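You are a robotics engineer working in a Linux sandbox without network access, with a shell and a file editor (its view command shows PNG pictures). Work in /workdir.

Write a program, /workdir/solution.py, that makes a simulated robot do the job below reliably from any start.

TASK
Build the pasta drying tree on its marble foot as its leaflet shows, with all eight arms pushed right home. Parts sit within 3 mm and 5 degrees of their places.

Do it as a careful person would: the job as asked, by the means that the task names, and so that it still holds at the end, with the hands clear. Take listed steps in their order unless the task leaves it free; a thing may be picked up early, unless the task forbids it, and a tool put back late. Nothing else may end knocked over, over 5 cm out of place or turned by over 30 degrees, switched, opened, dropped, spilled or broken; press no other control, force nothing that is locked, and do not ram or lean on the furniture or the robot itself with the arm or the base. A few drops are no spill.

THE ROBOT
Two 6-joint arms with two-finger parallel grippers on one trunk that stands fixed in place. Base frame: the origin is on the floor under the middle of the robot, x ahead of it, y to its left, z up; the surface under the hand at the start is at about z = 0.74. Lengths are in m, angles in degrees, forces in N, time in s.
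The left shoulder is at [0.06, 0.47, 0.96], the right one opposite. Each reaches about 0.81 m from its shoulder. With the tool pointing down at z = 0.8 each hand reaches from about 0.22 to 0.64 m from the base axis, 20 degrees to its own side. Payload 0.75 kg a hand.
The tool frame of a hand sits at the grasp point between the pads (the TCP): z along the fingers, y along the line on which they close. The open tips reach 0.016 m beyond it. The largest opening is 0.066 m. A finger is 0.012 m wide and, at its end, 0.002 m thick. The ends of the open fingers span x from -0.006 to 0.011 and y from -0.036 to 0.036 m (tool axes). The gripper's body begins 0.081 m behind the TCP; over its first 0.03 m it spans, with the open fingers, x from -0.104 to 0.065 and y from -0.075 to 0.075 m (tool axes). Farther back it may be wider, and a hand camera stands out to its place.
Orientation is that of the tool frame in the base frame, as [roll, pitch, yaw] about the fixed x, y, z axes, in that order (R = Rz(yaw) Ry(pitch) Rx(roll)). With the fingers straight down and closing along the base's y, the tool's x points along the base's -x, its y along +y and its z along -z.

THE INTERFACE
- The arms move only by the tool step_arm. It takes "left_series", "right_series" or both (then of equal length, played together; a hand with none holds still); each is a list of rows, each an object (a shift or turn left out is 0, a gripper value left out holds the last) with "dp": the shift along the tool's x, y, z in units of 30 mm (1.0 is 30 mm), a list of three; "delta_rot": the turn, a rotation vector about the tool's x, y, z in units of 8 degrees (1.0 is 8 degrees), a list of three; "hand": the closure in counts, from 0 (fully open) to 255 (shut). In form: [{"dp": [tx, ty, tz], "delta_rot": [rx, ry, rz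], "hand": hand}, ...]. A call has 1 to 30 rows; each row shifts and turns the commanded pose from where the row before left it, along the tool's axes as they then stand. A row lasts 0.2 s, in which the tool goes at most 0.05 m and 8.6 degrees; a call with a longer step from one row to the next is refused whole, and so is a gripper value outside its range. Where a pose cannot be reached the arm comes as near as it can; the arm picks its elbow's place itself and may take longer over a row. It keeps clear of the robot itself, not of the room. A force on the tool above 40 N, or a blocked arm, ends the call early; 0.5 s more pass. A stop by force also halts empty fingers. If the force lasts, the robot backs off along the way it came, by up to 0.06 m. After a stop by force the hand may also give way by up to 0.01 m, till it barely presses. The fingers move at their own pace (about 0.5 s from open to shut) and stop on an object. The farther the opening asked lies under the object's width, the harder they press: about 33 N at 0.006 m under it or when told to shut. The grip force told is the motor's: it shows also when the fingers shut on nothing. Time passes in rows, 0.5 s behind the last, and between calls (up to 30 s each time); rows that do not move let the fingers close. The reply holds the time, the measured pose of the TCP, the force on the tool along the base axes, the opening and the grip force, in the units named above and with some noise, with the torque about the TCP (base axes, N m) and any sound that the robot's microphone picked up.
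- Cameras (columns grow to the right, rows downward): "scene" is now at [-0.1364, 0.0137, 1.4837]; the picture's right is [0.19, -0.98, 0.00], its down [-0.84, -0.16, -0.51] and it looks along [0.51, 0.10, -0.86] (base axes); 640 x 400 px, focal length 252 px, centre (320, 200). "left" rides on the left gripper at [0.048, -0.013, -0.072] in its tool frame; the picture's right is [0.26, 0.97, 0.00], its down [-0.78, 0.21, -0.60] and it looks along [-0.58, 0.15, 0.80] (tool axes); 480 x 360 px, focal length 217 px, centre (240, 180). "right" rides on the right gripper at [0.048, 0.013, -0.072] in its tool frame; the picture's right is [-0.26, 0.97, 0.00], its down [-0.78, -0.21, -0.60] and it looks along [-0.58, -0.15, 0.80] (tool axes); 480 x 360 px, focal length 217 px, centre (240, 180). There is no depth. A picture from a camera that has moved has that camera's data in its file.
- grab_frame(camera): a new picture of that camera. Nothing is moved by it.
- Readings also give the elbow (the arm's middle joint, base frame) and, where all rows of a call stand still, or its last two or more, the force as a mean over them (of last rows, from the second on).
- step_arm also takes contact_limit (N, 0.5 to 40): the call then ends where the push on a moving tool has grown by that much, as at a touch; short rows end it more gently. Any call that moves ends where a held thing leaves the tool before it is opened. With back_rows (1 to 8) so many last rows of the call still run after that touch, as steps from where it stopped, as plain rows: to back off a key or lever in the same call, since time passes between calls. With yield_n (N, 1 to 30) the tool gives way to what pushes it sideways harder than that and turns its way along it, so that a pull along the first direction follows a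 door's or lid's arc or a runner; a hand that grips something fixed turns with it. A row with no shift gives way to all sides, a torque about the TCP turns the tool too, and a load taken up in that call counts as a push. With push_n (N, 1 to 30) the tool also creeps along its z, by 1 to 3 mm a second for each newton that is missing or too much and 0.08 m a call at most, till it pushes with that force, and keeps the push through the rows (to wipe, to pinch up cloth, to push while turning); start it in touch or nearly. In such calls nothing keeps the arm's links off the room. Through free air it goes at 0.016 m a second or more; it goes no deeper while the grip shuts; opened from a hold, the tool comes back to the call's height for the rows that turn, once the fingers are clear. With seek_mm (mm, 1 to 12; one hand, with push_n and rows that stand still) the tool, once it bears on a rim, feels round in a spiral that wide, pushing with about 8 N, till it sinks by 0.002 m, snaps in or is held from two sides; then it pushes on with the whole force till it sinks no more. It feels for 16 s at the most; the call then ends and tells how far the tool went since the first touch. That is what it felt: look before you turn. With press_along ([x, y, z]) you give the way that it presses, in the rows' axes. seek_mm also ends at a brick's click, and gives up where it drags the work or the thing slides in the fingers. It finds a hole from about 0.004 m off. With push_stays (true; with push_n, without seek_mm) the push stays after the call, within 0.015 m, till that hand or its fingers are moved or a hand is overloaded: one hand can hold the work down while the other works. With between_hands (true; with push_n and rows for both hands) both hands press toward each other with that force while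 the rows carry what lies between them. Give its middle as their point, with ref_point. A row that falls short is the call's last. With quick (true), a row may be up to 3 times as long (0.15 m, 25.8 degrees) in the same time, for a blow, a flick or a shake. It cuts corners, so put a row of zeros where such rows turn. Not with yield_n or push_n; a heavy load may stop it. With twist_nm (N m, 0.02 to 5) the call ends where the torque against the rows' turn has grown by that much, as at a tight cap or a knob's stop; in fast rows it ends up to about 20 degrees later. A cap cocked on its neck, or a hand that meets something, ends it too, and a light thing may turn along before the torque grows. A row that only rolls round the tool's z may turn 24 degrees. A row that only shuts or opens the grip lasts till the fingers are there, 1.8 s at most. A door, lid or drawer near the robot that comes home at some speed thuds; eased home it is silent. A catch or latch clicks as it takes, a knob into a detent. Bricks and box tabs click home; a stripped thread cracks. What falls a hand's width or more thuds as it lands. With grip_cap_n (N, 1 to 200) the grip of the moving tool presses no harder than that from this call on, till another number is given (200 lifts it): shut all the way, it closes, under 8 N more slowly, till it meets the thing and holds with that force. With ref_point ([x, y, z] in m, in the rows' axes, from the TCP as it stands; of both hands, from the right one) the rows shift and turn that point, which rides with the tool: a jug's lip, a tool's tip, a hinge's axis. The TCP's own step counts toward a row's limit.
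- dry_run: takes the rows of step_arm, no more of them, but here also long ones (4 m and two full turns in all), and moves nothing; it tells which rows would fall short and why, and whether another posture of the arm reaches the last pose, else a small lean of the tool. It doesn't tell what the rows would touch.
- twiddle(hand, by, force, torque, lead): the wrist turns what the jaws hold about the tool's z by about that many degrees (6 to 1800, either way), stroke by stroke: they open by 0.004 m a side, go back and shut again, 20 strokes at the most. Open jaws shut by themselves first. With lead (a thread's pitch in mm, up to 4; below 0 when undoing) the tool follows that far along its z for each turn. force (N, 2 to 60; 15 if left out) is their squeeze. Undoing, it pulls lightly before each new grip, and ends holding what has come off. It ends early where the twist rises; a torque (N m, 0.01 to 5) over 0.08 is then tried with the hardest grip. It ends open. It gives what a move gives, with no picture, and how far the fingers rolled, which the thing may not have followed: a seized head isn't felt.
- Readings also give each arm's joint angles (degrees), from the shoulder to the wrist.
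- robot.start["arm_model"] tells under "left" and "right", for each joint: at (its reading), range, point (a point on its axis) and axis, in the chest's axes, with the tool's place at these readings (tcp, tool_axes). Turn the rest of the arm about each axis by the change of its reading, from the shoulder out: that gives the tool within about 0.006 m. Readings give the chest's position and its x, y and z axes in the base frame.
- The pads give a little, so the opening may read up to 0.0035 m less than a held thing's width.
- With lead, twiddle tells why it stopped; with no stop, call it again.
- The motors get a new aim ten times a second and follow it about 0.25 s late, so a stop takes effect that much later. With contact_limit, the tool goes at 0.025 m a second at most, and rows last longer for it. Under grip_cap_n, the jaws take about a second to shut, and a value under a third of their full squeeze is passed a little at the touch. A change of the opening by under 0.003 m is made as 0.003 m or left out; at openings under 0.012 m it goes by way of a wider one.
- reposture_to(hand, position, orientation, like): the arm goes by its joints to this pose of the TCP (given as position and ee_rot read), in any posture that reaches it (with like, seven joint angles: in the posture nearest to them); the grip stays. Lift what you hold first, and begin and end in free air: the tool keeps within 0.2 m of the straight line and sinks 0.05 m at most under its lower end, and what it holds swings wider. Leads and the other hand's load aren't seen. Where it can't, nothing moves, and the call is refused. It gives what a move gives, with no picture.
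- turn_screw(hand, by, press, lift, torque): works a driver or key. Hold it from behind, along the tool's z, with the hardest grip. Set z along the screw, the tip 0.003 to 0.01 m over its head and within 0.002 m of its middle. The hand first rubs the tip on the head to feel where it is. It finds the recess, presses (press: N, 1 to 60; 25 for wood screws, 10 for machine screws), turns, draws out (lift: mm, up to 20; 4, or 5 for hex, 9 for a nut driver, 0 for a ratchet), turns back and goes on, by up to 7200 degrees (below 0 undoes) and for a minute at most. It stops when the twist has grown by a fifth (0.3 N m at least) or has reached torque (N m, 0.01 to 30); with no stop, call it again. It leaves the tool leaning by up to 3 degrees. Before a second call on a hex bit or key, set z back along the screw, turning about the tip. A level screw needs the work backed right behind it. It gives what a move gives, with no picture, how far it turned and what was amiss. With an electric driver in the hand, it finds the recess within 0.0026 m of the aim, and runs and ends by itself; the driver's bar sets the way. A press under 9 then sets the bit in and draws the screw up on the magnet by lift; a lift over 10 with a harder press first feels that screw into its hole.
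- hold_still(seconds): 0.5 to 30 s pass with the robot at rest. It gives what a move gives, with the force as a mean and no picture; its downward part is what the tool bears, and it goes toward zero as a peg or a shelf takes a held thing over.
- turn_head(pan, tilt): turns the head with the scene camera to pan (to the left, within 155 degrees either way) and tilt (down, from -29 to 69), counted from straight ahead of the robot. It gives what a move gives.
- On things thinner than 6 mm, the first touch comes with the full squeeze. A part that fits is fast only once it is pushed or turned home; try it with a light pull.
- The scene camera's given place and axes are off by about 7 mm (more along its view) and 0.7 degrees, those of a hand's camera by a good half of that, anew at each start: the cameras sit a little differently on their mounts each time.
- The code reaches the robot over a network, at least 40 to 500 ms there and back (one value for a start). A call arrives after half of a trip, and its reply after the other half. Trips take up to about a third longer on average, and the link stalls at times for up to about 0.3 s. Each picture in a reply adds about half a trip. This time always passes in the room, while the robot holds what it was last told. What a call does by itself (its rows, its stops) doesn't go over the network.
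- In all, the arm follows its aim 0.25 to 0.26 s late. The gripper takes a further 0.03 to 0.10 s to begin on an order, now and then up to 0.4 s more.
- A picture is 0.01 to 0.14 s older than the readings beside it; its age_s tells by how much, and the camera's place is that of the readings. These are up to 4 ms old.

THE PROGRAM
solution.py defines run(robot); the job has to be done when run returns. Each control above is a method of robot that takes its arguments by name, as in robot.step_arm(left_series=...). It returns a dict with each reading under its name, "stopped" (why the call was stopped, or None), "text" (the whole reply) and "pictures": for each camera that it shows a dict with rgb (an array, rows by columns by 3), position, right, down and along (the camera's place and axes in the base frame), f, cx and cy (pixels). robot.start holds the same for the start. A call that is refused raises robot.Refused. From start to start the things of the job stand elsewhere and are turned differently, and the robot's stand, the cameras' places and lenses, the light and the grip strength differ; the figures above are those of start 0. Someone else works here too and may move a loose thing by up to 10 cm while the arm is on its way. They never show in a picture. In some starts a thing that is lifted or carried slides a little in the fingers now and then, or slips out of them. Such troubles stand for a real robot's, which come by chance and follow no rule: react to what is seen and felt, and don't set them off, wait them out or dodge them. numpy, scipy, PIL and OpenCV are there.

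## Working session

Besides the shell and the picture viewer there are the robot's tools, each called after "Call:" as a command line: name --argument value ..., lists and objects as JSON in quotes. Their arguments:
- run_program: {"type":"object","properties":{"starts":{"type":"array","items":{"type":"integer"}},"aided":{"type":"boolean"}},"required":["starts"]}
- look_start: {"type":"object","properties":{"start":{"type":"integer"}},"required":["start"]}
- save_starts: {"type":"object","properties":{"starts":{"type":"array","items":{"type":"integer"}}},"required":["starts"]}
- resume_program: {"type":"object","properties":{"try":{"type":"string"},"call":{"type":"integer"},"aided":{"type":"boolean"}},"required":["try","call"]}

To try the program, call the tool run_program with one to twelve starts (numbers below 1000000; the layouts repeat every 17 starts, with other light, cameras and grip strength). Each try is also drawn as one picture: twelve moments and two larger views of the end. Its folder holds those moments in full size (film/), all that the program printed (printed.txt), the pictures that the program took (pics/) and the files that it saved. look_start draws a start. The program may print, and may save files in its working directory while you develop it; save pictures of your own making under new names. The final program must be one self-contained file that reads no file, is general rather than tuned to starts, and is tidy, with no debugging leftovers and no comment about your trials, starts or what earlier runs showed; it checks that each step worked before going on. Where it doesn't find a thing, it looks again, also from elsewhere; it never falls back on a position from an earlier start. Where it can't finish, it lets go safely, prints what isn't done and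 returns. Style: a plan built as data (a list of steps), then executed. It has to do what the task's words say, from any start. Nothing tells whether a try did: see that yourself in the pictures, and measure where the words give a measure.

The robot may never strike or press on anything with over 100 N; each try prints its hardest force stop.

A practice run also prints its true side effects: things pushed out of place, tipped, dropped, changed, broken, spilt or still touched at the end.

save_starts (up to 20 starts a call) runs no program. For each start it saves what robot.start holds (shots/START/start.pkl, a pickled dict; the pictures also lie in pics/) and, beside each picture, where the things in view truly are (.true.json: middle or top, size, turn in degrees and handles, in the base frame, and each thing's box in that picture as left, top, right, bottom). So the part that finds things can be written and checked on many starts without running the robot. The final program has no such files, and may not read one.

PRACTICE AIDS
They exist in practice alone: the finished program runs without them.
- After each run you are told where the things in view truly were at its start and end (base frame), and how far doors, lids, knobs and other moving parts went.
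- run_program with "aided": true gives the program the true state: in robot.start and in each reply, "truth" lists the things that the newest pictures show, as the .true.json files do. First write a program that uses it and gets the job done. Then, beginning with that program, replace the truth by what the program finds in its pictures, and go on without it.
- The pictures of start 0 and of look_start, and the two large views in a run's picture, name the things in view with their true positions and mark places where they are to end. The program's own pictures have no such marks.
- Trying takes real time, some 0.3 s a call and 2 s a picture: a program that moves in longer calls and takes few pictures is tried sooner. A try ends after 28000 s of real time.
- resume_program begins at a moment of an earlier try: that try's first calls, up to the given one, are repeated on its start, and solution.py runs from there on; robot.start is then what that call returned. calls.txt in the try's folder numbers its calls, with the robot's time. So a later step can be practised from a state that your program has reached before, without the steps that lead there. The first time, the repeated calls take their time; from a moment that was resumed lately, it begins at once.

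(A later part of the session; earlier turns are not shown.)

View /tmp/m0.png

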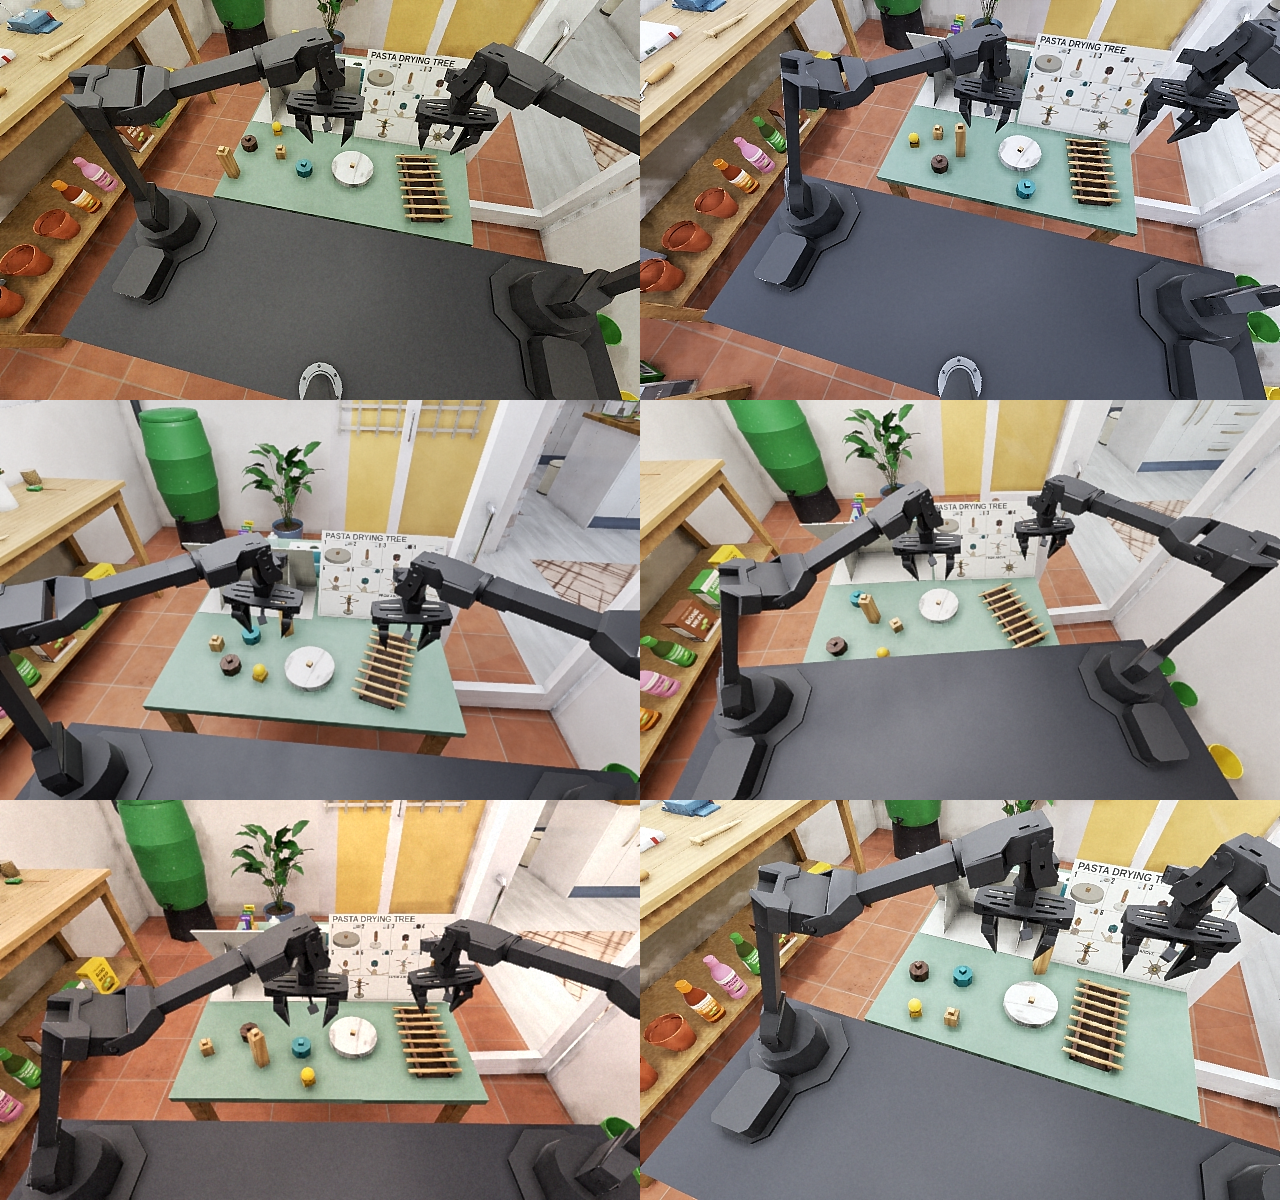

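View /tmp/m1.png

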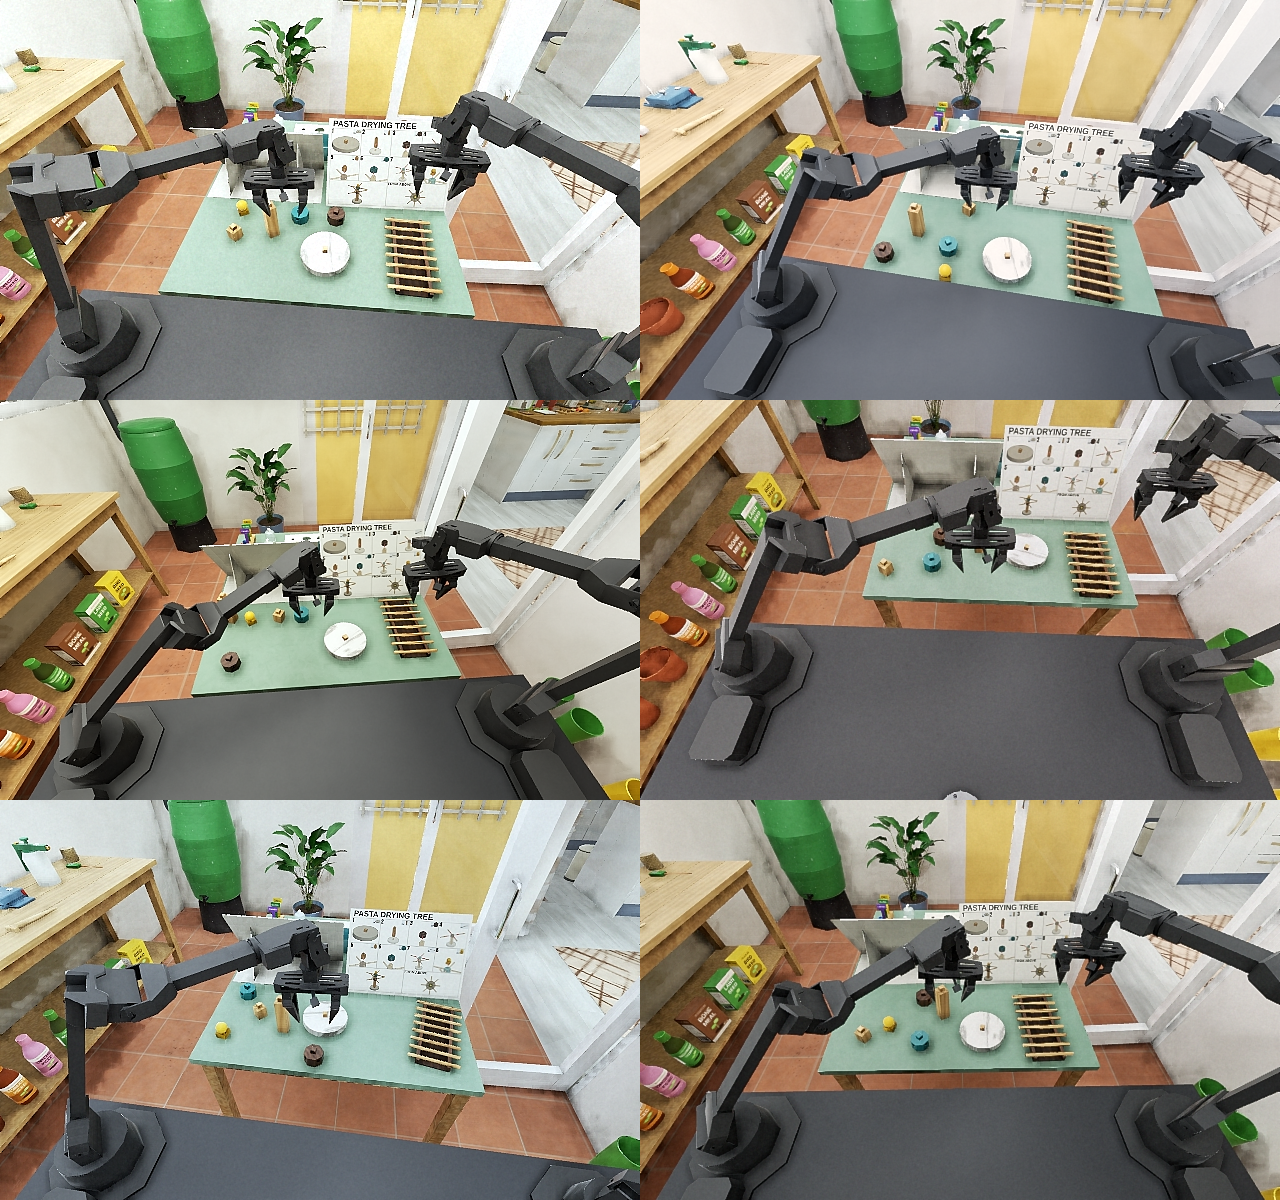

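View /tmp/m2.png

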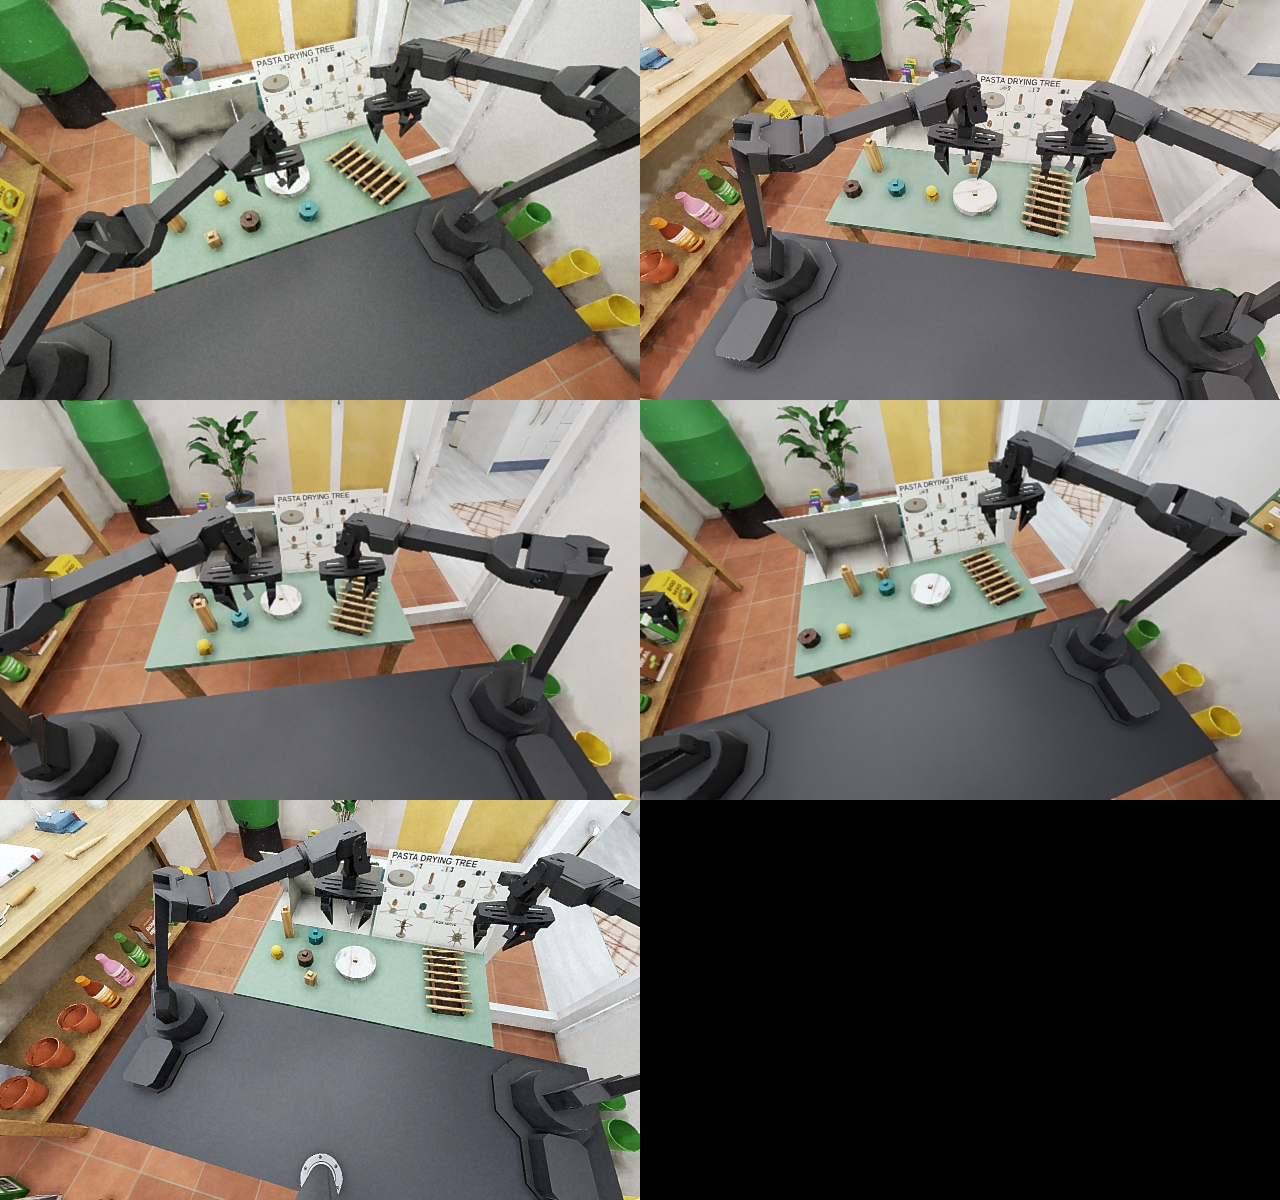

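Call:
look_start --start 7

```text
t: 0.0
left_position: [0.3525, 0.0295, 0.9575]
left_ee_rot: [179.2, -0.5, 179.9]
left_ft_force: [0.0, -0.1, -0.5]
left_torque: [0.03, 0.02, -0.02]
left_grip_width: 0.066
left_grip_force: 0.0
left_joint angles: [56.4, 38.1, 0.0, 52.3, 0.0, 90.5, 56.3]
left_elbow: [0.1878, 0.2769, 1.1592]
right_position: [0.3577, -0.3225, 1.0372]
right_ee_rot: [-179.7, -0.4, -179.9]
right_ft_force: [-0.3, 0.6, -0.2]
right_torque: [0.0, 0.02, -0.02]
right_grip_width: 0.066
right_grip_force: 0.1
right_joint angles: [26.4, -4.5, 0.0, 99.7, -0.1, 85.4, 26.3]
right_elbow: [0.092, -0.454, 1.264]
chest position: [-0.0001, 0.0001, 0.9601]
chest axes: [[1.0, -0.0004, 0.0], [0.0004, 1.0, 0.0], [0.0, 0.0, 1.0]]
head pan, tilt: [10.0, 48.4]
pictures: runs/002_start7/pics/000_scene.png, runs/002_start7/pics/000_right.png, runs/002_start7/pics/000_left.png
```

```bash
cd /workdir; cat > solution.py <<'E'
import numpy as np, os, sys, time
from scipy.spatial.transform import Rotation as Rot
def pose(r,h):
    return np.array(r[h+'_position']), Rot.from_euler('xyz', r[h+'_ee_rot'], degrees=True).as_matrix()
def rows(p0,R0,p1,R1,step=0.03,ang=7,hand=None):
    rv=Rot.from_matrix(R0.T@R1).as_rotvec()
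    n=max(1,int(np.ceil(max(np.linalg.norm(p1-p0)/step,np.degrees(np.linalg.norm(rv))/ang))))
    out=[];R=R0
    for i in range(n):
        d={'dp':list(R.T@(p1-p0)/n/0.03),'delta_rot':list(np.degrees(rv)/n/8)}
        if hand is not None: d['hand']=hand
        out.append(d); R=R@Rot.from_rotvec(rv/n).as_matrix()
    return out
CAM={'left':np.array([0.048,-0.013,-0.072]),'right':np.array([0.048,0.013,-0.072])}
def run(robot):
    print(os.getcwd(), os.listdir('.'), sys.version, os.path.exists('/workdir/shots'))
    print([a for a in dir(robot) if not a.startswith('__')])
    st={'r':robot.start}
    print(robot.start.get('truth'))
    def go(h,p,R,hand=None):
        p0,R0=pose(st['r'],h)
        rs=rows(p0,R0,np.array(p),R,hand=hand)
        for i in range(0,len(rs),30):
            st['r']=robot.step_arm(**{h+'_series':rs[i:i+30]})
        q,Q=pose(st['r'],h)
        print(h,'t',st['r']['t'],'err',np.round((q-p)*1000,1),np.round(Rot.from_matrix(Q@R.T).as_rotvec(degrees=True),1),st['r']['stopped'],list(st['r']['pictures']))
    D=np.diag([-1.,1,-1])
    def Rz(a): return Rot.from_euler('z',a,degrees=True).as_matrix()
    def Ry(a): return Rot.from_euler('y',a,degrees=True).as_matrix()
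    go('left',[0.3,0.3,1.05],D)
    print(st['r']['text'])
    print({k:v for k,v in st['r'].items() if k not in('text','pictures')})
    for i in range(3):
        r=robot.step_arm(left_series=[{}]); print(r['t'],r['left_position'],r['left_ee_rot'],r['left_ft_force'])
    for i in range(3):
        r=robot.step_arm(left_series=[{'dp':[0.1,0,0]}]); print(r['t'],r['left_position'],r['left_ee_rot'],r['left_ft_force'])
    st['r']=r
    for y,z in [(-0.15,0.93),(-0.07,0.95),(-0.27,0.95),(-0.27,0.86),(-0.1,0.86)]:
        go('right',[0.55,y,z],Ry(-40)@D)
        r=robot.grab_frame(camera='right'); print(r['text'])
    go('right',[0.35,-0.25,1.0],D)
    for p in [(0.40,0.19,0.84),(0.43,0.02,0.84),(0.45,0.29,0.84),(0.56,0.34,0.84)]:
        go('left',p,D)
        robot.grab_frame(camera='left')
    go('left',(0.36,0.19,0.83),Ry(-30)@D)
    robot.grab_frame(camera='left')
    go('left',(0.36,0.19,0.785),Ry(-30)@D)
    robot.grab_frame(camera='left')
    go('left',(0.36,0.19,0.9),Ry(-30)@D)
E
```

```text
(no output)
```

Call:
run_program --starts '[0]' --aided true

```text
start 0: the program ran to its end; ended at 41 s after 31 calls; force stops 0; side effects: none; picture: runs/003_start0/film.png
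truly, at the start (base frame, m): marble foot middle [0.434, 0.022, 0.76], turned -101.0 degrees; tall column middle [0.329, 0.437, 0.812], turned -178.0 degrees; dark hub middle [0.468, 0.426, 0.765], turned -21.0 degrees; short spacer middle [0.449, 0.294, 0.767], turned -170.0 degrees; teal hub middle [0.396, 0.191, 0.765], turned -13.0 degrees; ball finial middle [0.563, 0.343, 0.766], turned -154.0 degrees; drying arm middle [0.291, -0.246, 0.761], turned -180.0 degrees; drying arm middle [0.326, -0.239, 0.761], turned -180.0 degrees; drying arm middle [0.36, -0.232, 0.761], turned -180.0 degrees; drying arm middle [0.394, -0.226, 0.761], turned -180.0 degrees; drying arm middle [0.429, -0.219, 0.761], turned -180.0 degrees; drying arm middle [0.463, -0.212, 0.761], turned -180.0 degrees; drying arm middle [0.497, -0.206, 0.761], turned -180.0 degrees; drying arm middle [0.532, -0.199, 0.761], turned -180.0 degrees; arm rest middle [0.411, -0.222, 0.75], turned -79.0 degrees; leaflet middle [0.699, -0.17, 0.873], turned -90.0 degrees
truly, at the end (base frame, m): marble foot middle [0.434, 0.022, 0.76], turned -101.0 degrees; tall column middle [0.329, 0.437, 0.812], turned -178.0 degrees; dark hub middle [0.468, 0.426, 0.765], turned -21.0 degrees; short spacer middle [0.449, 0.294, 0.767], turned -170.0 degrees; teal hub middle [0.396, 0.191, 0.765], turned -13.0 degrees; ball finial middle [0.563, 0.343, 0.766], turned -154.0 degrees; drying arm middle [0.291, -0.246, 0.761], turned -180.0 degrees; drying arm middle [0.326, -0.239, 0.761], turned -180.0 degrees; drying arm middle [0.36, -0.232, 0.761], turned -180.0 degrees; drying arm middle [0.394, -0.226, 0.761], turned -180.0 degrees; drying arm middle [0.429, -0.219, 0.761], turned -180.0 degrees; drying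 arm middle [0.463, -0.212, 0.761], turned -180.0 degrees; drying arm middle [0.497, -0.206, 0.761], turned -180.0 degrees; drying arm middle [0.532, -0.199, 0.761], turned -180.0 degrees; arm rest middle [0.411, -0.222, 0.75], turned -79.0 degrees; leaflet middle [0.705, 0.262, 0.873], turned 89.0 degrees
 [0.756, 0.766]}, {'name': 'drying arm', 'centre': [0.326, -0.239, 0.761], 'size': [0.01, 0.01, 0.15], 'yaw': -180.0, 'tilt': 90, 'foot_top_z': [0.756, 0.766]}, {'name': 'drying arm', 'centre': [0.36, -0.232, 0.761], 'size': [0.01, 0.01, 0.15], 'yaw': -180.0, 'tilt': 90, 'foot_top_z': [0.756, 0.766]}, {'name': 'drying arm', 'centre': [0.394, -0.226, 0.761], 'size': [0.01, 0.01, 0.15], 'yaw': -180.0, 'tilt': 90, 'foot_top_z': [0.756, 0.766]}, {'name': 'drying arm', 'centre': [0.429, -0.219, 0.761], 'size': [0.01, 0.01, 0.15], 'yaw': -180.0, 'tilt': 90, 'foot_top_z': [0.756, 0.766]}, {'name': 'drying arm', 'centre': [0.463, -0.212, 0.761], 'size': [0.01, 0.01, 0.15], 'yaw': -180.0, 'tilt': 90, 'foot_top_z': [0.756, 0.766]}, {'name': 'drying arm', 'centre': [0.497, -0.206, 0.761], 'size': [0.01, 0.01, 0.15], 'yaw': -180.0, 'tilt': 90, 'foot_top_z': [0.756, 0.766]}, {'name': 'drying arm', 'centre': [0.532, -0.199, 0.761], 'size': [0.01, 0.01, 0.15], 'yaw': -180.0, 'tilt': 90, 'foot_top_z': [0.756, 0.766]}, {'name': 'arm rest', 'centre': [0.411, -0.222, 0.75], 'size': [0.1, 0.27, 0.021], 'yaw': -79.0, 'tilt': 0, 'foot_top_z': [0.74, 0.761]}, {'name': 'leaflet', 'centre': [0.699, -0.17, 0.873], 'size': [0.42, 0.193, 0.265], 'yaw': -90.0, 'tilt': 0, 'foot_top_z': [0.74, 1.005]}]}
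3.1 [0.3016, 0.2978, 1.0476] [179.9, -0.9, -179.9] [11.3, -8.5, 5.6]
4.2 [0.3015, 0.2979, 1.0475] [179.9, -0.9, -179.9] [10.3, -8.3, 4.8]
5.2 [0.3014, 0.298, 1.0475] [179.9, -0.9, -179.9] [10.1, -8.3, 4.1]
6.2 [0.2999, 0.2993, 1.048] [180.0, -0.8, -179.9] [11.6, -8.0, 4.5]
7.2 [0.2968, 0.3, 1.0473] [179.9, -0.8, -179.9] [12.4, -7.0, 4.4]
8.2 [0.2937, 0.2997, 1.0477] [-180.0, -0.7, -180.0] [11.4, -7.6, 5.1]
right t 11.0 err [-3.6  1.8  1.7] [ 0.3  0.7 -0. ] None []
taken
right t 12.9 err [ 2.6 -3.  -0.5] [-0.1 -0.3 -0.1] None []
taken
right t 15.6 err [  0.    5.2 -14. ] [-0.6  1.  -0.2] None []
taken
right t 17.5 err [ 1.9  1.2 20.2] [ 1.2 -1.6  0.1] None []
taken
right t 19.9 err [ 0.5 -5.  -6.8] [-0.4  0.3 -0. ] None []
taken
right t 23.2 err [ 2.1  4.6 -6.7] [-0.6  0.3  0.2] None []
left t 25.8 err [-2.2  1.3  7.4] [-0.5 -0.2  0.1] None []
left t 28.2 err [ 3.5 -2.1  0.3] [-0.3 -0.5 -0.2] None []
left t 31.4 err [ -3.8  -2.2 -13. ] [0.7 1.5 0.1] None []
left t 33.7 err [-1.4 -0.9 13.7] [-0.8 -1.2  0.1] None []
left t 37.0 err [ 3.9  5.4 -7.9] [ 1.   0.2 -0. ] None []
left t 38.7 err [ 3.1 -3.8 13.8] [-1.1 -0.9  0.3] None []
left t 40.8 err [ -5.7   4.  -19.7] [ 1.8  1.4 -0.4] None []
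```

```bash
cd /workdir; ls -R runs/003_start0 | head -80; cut -c1-900 runs/003_start0/printed.txt | head -40; cat runs/003_start0/calls.txt | cut -c1-200| head -40
```

```text
runs/003_start0:
calls.txt
film
film.png
pics
printed.txt
solution.py

runs/003_start0/film:
00_0s.png
01_5s.png
02_5s.png
03_11s.png
04_18s.png
05_23s.png
06_23s.png
07_28s.png
08_34s.png
09_39s.png
10_39s.png
11_41s.png

runs/003_start0/pics:
000_left.json
000_left.png
000_right.json
000_right.png
000_scene.json
000_scene.png
011_right.json
011_right.png
013_right.json
013_right.png
015_right.json
015_right.png
018_right.json
018_right.png
020_right.json
020_right.png
024_left.json
024_left.png
027_left.json
027_left.png
029_left.json
029_left.png
032_left.json
032_left.png
034_left.json
034_left.png
037_left.json
037_left.png
/workdir/runs/003_start0 ['.link', 'solution.py', 'printed.txt', 'pics'] 3.13.15 (main, Aug  5 2026, 12:25:43) [GCC 15.3.0] True
['Refused', '_answer', '_n', 'start']
[{'name': 'marble foot', 'centre': [0.434, 0.022, 0.76], 'size': [0.15, 0.15, 0.041], 'yaw': -101.0, 'tilt': 0, 'foot_top_z': [0.74, 0.781]}, {'name': 'tall column', 'centre': [0.329, 0.437, 0.812], 'size': [0.034, 0.034, 0.145], 'yaw': -178.0, 'tilt': 0, 'foot_top_z': [0.74, 0.885]}, {'name': 'dark hub', 'centre': [0.468, 0.426, 0.765], 'size': [0.056, 0.056, 0.051], 'yaw': -21.0, 'tilt': 0, 'foot_top_z': [0.74, 0.791]}, {'name': 'short spacer', 'centre': [0.449, 0.294, 0.767], 'size': [0.034, 0.034, 0.055], 'yaw': -170.0, 'tilt': 0, 'foot_top_z': [0.74, 0.795]}, {'name': 'teal hub', 'centre': [0.396, 0.191, 0.765], 'size': [0.056, 0.056, 0.051], 'yaw': -13.0, 'tilt': 0, 'foot_top_z': [0.74, 0.791]}, {'name': 'ball finial', 'centre': [0.563, 0.343, 0.766], 'size': [0.036, 0.036, 0.053], 'yaw': -154.0, 'tilt':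 0, 'foot_top_z': [0.74, 0.793]}, {'name': 'drying arm', 'centre': [0.291, -0.2
left t 2.1 err [ 1.7 -3.2 -2.2] [ 0.1  0.8 -0. ] None []
t: 2.1
left_position: [0.3017, 0.2968, 1.0478]
left_ee_rot: [179.9, -0.8, 180.0]
left_ft_force: [10.2, -8.2, 5.3]
left_torque: [0.29, 0.21, 0.03]
left_grip_width: 0.0659
left_grip_force: 0.0
left_joint angles: [35.4, -11.1, 0.0, 104.7, 0.4, 87.3, 35.3]
left_elbow: [0.0598, 0.4701, 1.2661]
right_position: [0.314, -0.1659, 1.0434]
right_ee_rot: [-179.4, -0.2, -179.9]
right_ft_force: [1.5, 0.3, 1.0]
right_torque: [0.01, 0.13, 0.03]
right_grip_width: 0.0659
right_grip_force: 0.1
right_joint angles: [50.2, 7.5, 0.0, 83.7, -0.2, 89.4, 50.1]
right_elbow: [0.123, -0.3941, 1.25]
left joints allow a turn about the tool's z of: [210.0, -140.0]
chest position: [-0.0001, 0.0, 0.96]
chest axes: [[1.0, 0.0, 0.0], [0.0, 1.0, 0.0], [0.0, 0.0, 1.0]]
head pan, tilt: [11.0, 59.0]
{'stopped': None, 't': 2.1, 'left_position': [0.3017, 0.2968, 1.0478], 'left_ee_rot': [179.9, -0.8, 180.0], 'left_ft_force': [10.2, -8.2, 5.3], 'left_torque': [0.29, 0.21, 0.03], 'left_grip_width': 0.0659, 'left_grip_force': 0.0, 'left_joint angles': [35.4, -11.1, 0.0, 104.7, 0.4, 87.3, 35.3], 'left_elbow': [0.0598, 0.4701, 1.2661], 'right_position': [0.314, -0.1659, 1.0434], 'right_ee_rot': [-179.4, -0.2, -179.9], 'right_ft_force': [1.5, 0.3, 1.0], 'right_torque': [0.01, 0.13, 0.03], 'right_grip_width': 0.0659, 'right_grip_force': 0.1, 'right_joint angles': [50.2, 7.5, 0.0, 83.7, -0.2, 89.4, 50.1], 'right_elbow': [0.123, -0.3941, 1.25], "left joints allow a turn about the tool's z of": [210.0, -140.0], 'chest position': [-0.0001, 0.0, 0.96], 'chest axes': [[1.0, 0.0, 0.0], [0.0, 1.0, 0.0], [0.0, 0.0, 1.0]], 'head pan, tilt': [11.0, 59.0], 'truth': [{'name': 'marble foot', 'centre':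 [0.4
3.1 [0.3016, 0.2978, 1.0476] [179.9, -0.9, -179.9] [11.3, -8.5, 5.6]
4.2 [0.3015, 0.2979, 1.0475] [179.9, -0.9, -179.9] [10.3, -8.3, 4.8]
5.2 [0.3014, 0.298, 1.0475] [179.9, -0.9, -179.9] [10.1, -8.3, 4.1]
6.2 [0.2999, 0.2993, 1.048] [180.0, -0.8, -179.9] [11.6, -8.0, 4.5]
7.2 [0.2968, 0.3, 1.0473] [179.9, -0.8, -179.9] [12.4, -7.0, 4.4]
8.2 [0.2937, 0.2997, 1.0477] [-180.0, -0.7, -180.0] [11.4, -7.6, 5.1]
right t 11.0 err [-3.6  1.8  1.7] [ 0.3  0.7 -0. ] None []
taken
right t 12.9 err [ 2.6 -3.  -0.5] [-0.1 -0.3 -0.1] None []
taken
right t 15.6 err [  0.    5.2 -14. ] [-0.6  1.  -0.2] None []
taken
right t 17.5 err [ 1.9  1.2 20.2] [ 1.2 -1.6  0.1] None []
taken
1 2.1 s step_arm
2 3.1 s step_arm
3 4.2 s step_arm
4 5.2 s step_arm
5 6.2 s step_arm
6 7.2 s step_arm
7 8.2 s step_arm
8 11.0 s step_arm
9 11.3 s grab_frame
10 12.9 s step_arm
11 13.2 s grab_frame
12 15.6 s step_arm
13 15.9 s grab_frame
14 17.5 s step_arm
15 17.8 s grab_frame
16 19.9 s step_arm
17 20.2 s grab_frame
18 23.2 s step_arm
19 25.8 s step_arm
20 26.1 s grab_frame
21 28.2 s step_arm
22 28.5 s grab_frame
23 31.4 s step_arm
24 31.7 s grab_frame
25 33.7 s step_arm
26 34.0 s grab_frame
27 37.0 s step_arm
28 37.4 s grab_frame
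29 38.7 s step_arm
30 39.0 s grab_frame
31 40.8 s step_arm
```

View /workdir/runs/003_start0/film.png

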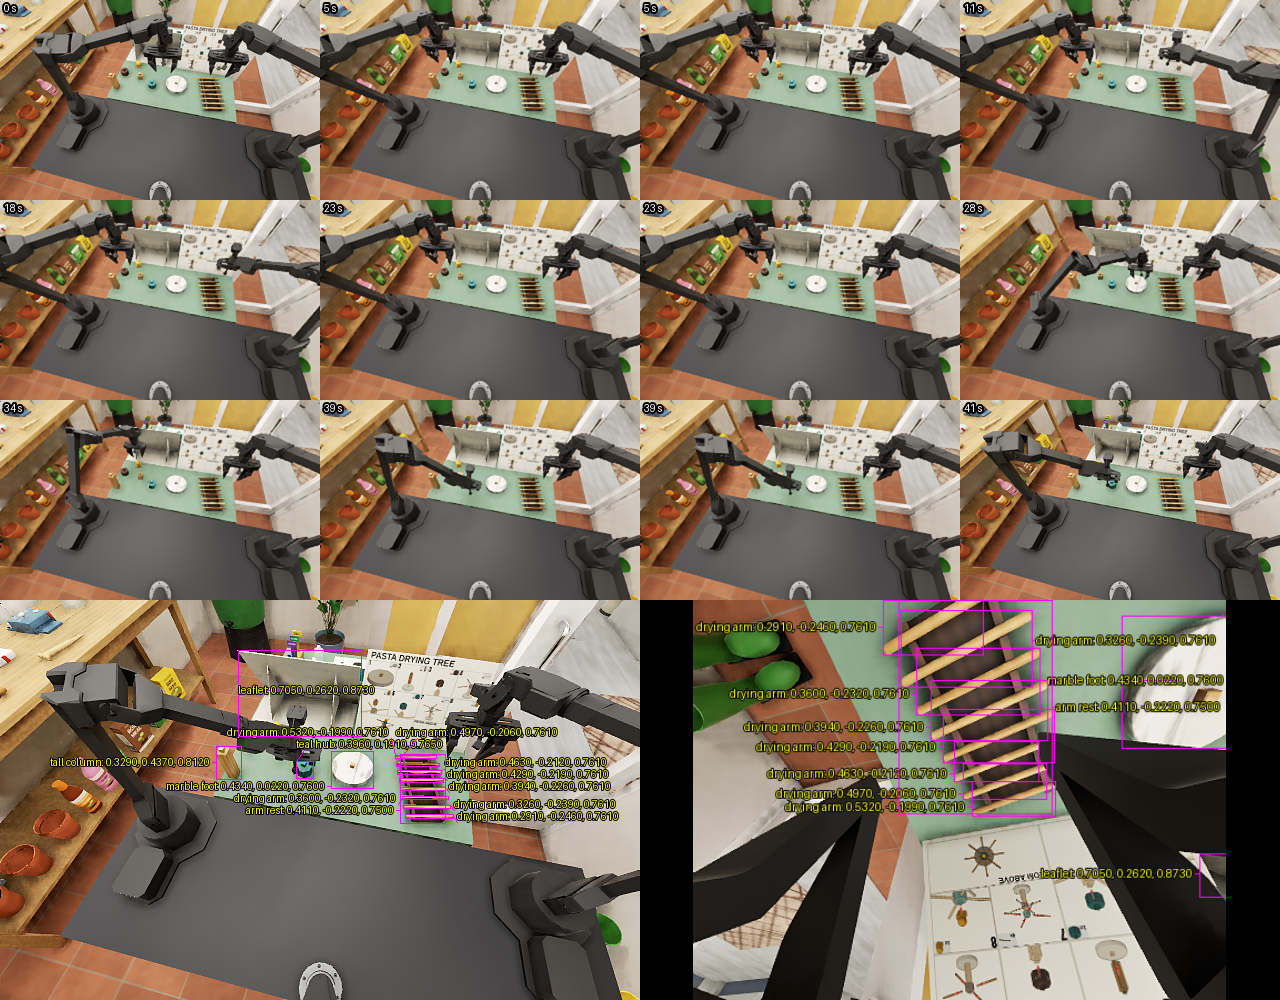

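```bash
cd /workdir; mkdir -p tools; cat > tools/mont.py <<'E'
import sys, cv2, numpy as np, os
# usage: mont.py out cols scale [rot] files...
out=sys.argv[1]; cols=int(sys.argv[2]); sc=float(sys.argv[3]); fs=sys.argv[4:]
rot=False
if fs[0]=='rot': rot=True; fs=fs[1:]
ims=[]
for f in fs:
    im=cv2.imread(f)
    if rot and 'scene' not in f: im=im[::-1,::-1].copy()
    im=cv2.resize(im,None,fx=sc,fy=sc,interpolation=cv2.INTER_CUBIC if sc>1 else cv2.INTER_AREA)
    cv2.putText(im,os.path.basename(f)[:-4],(4,14),0,0.5,(0,0,255),1)
    ims.append(im)
H=max(i.shape[0] for i in ims);W=max(i.shape[1] for i in ims)
ims=[cv2.copyMakeBorder(i,0,H-i.shape[0],0,W-i.shape[1],0) for i in ims]
while len(ims)%cols: ims.append(np.zeros_like(ims[0]))
cv2.imwrite(out,np.vstack([np.hstack(ims[i:i+cols]) for i in range(0,len(ims),cols)]))
E
P=runs/003_start0/pics; python3 tools/mont.py /tmp/a.png 2 1.6 rot $P/011_right.png $P/013_right.png $P/015_right.png $P/018_right.png $P/020_right.png;  python3 tools/mont.py /tmp/b.png 2 1.5 rot $P/0[23]*_left.png
```

```text
(no output)
```

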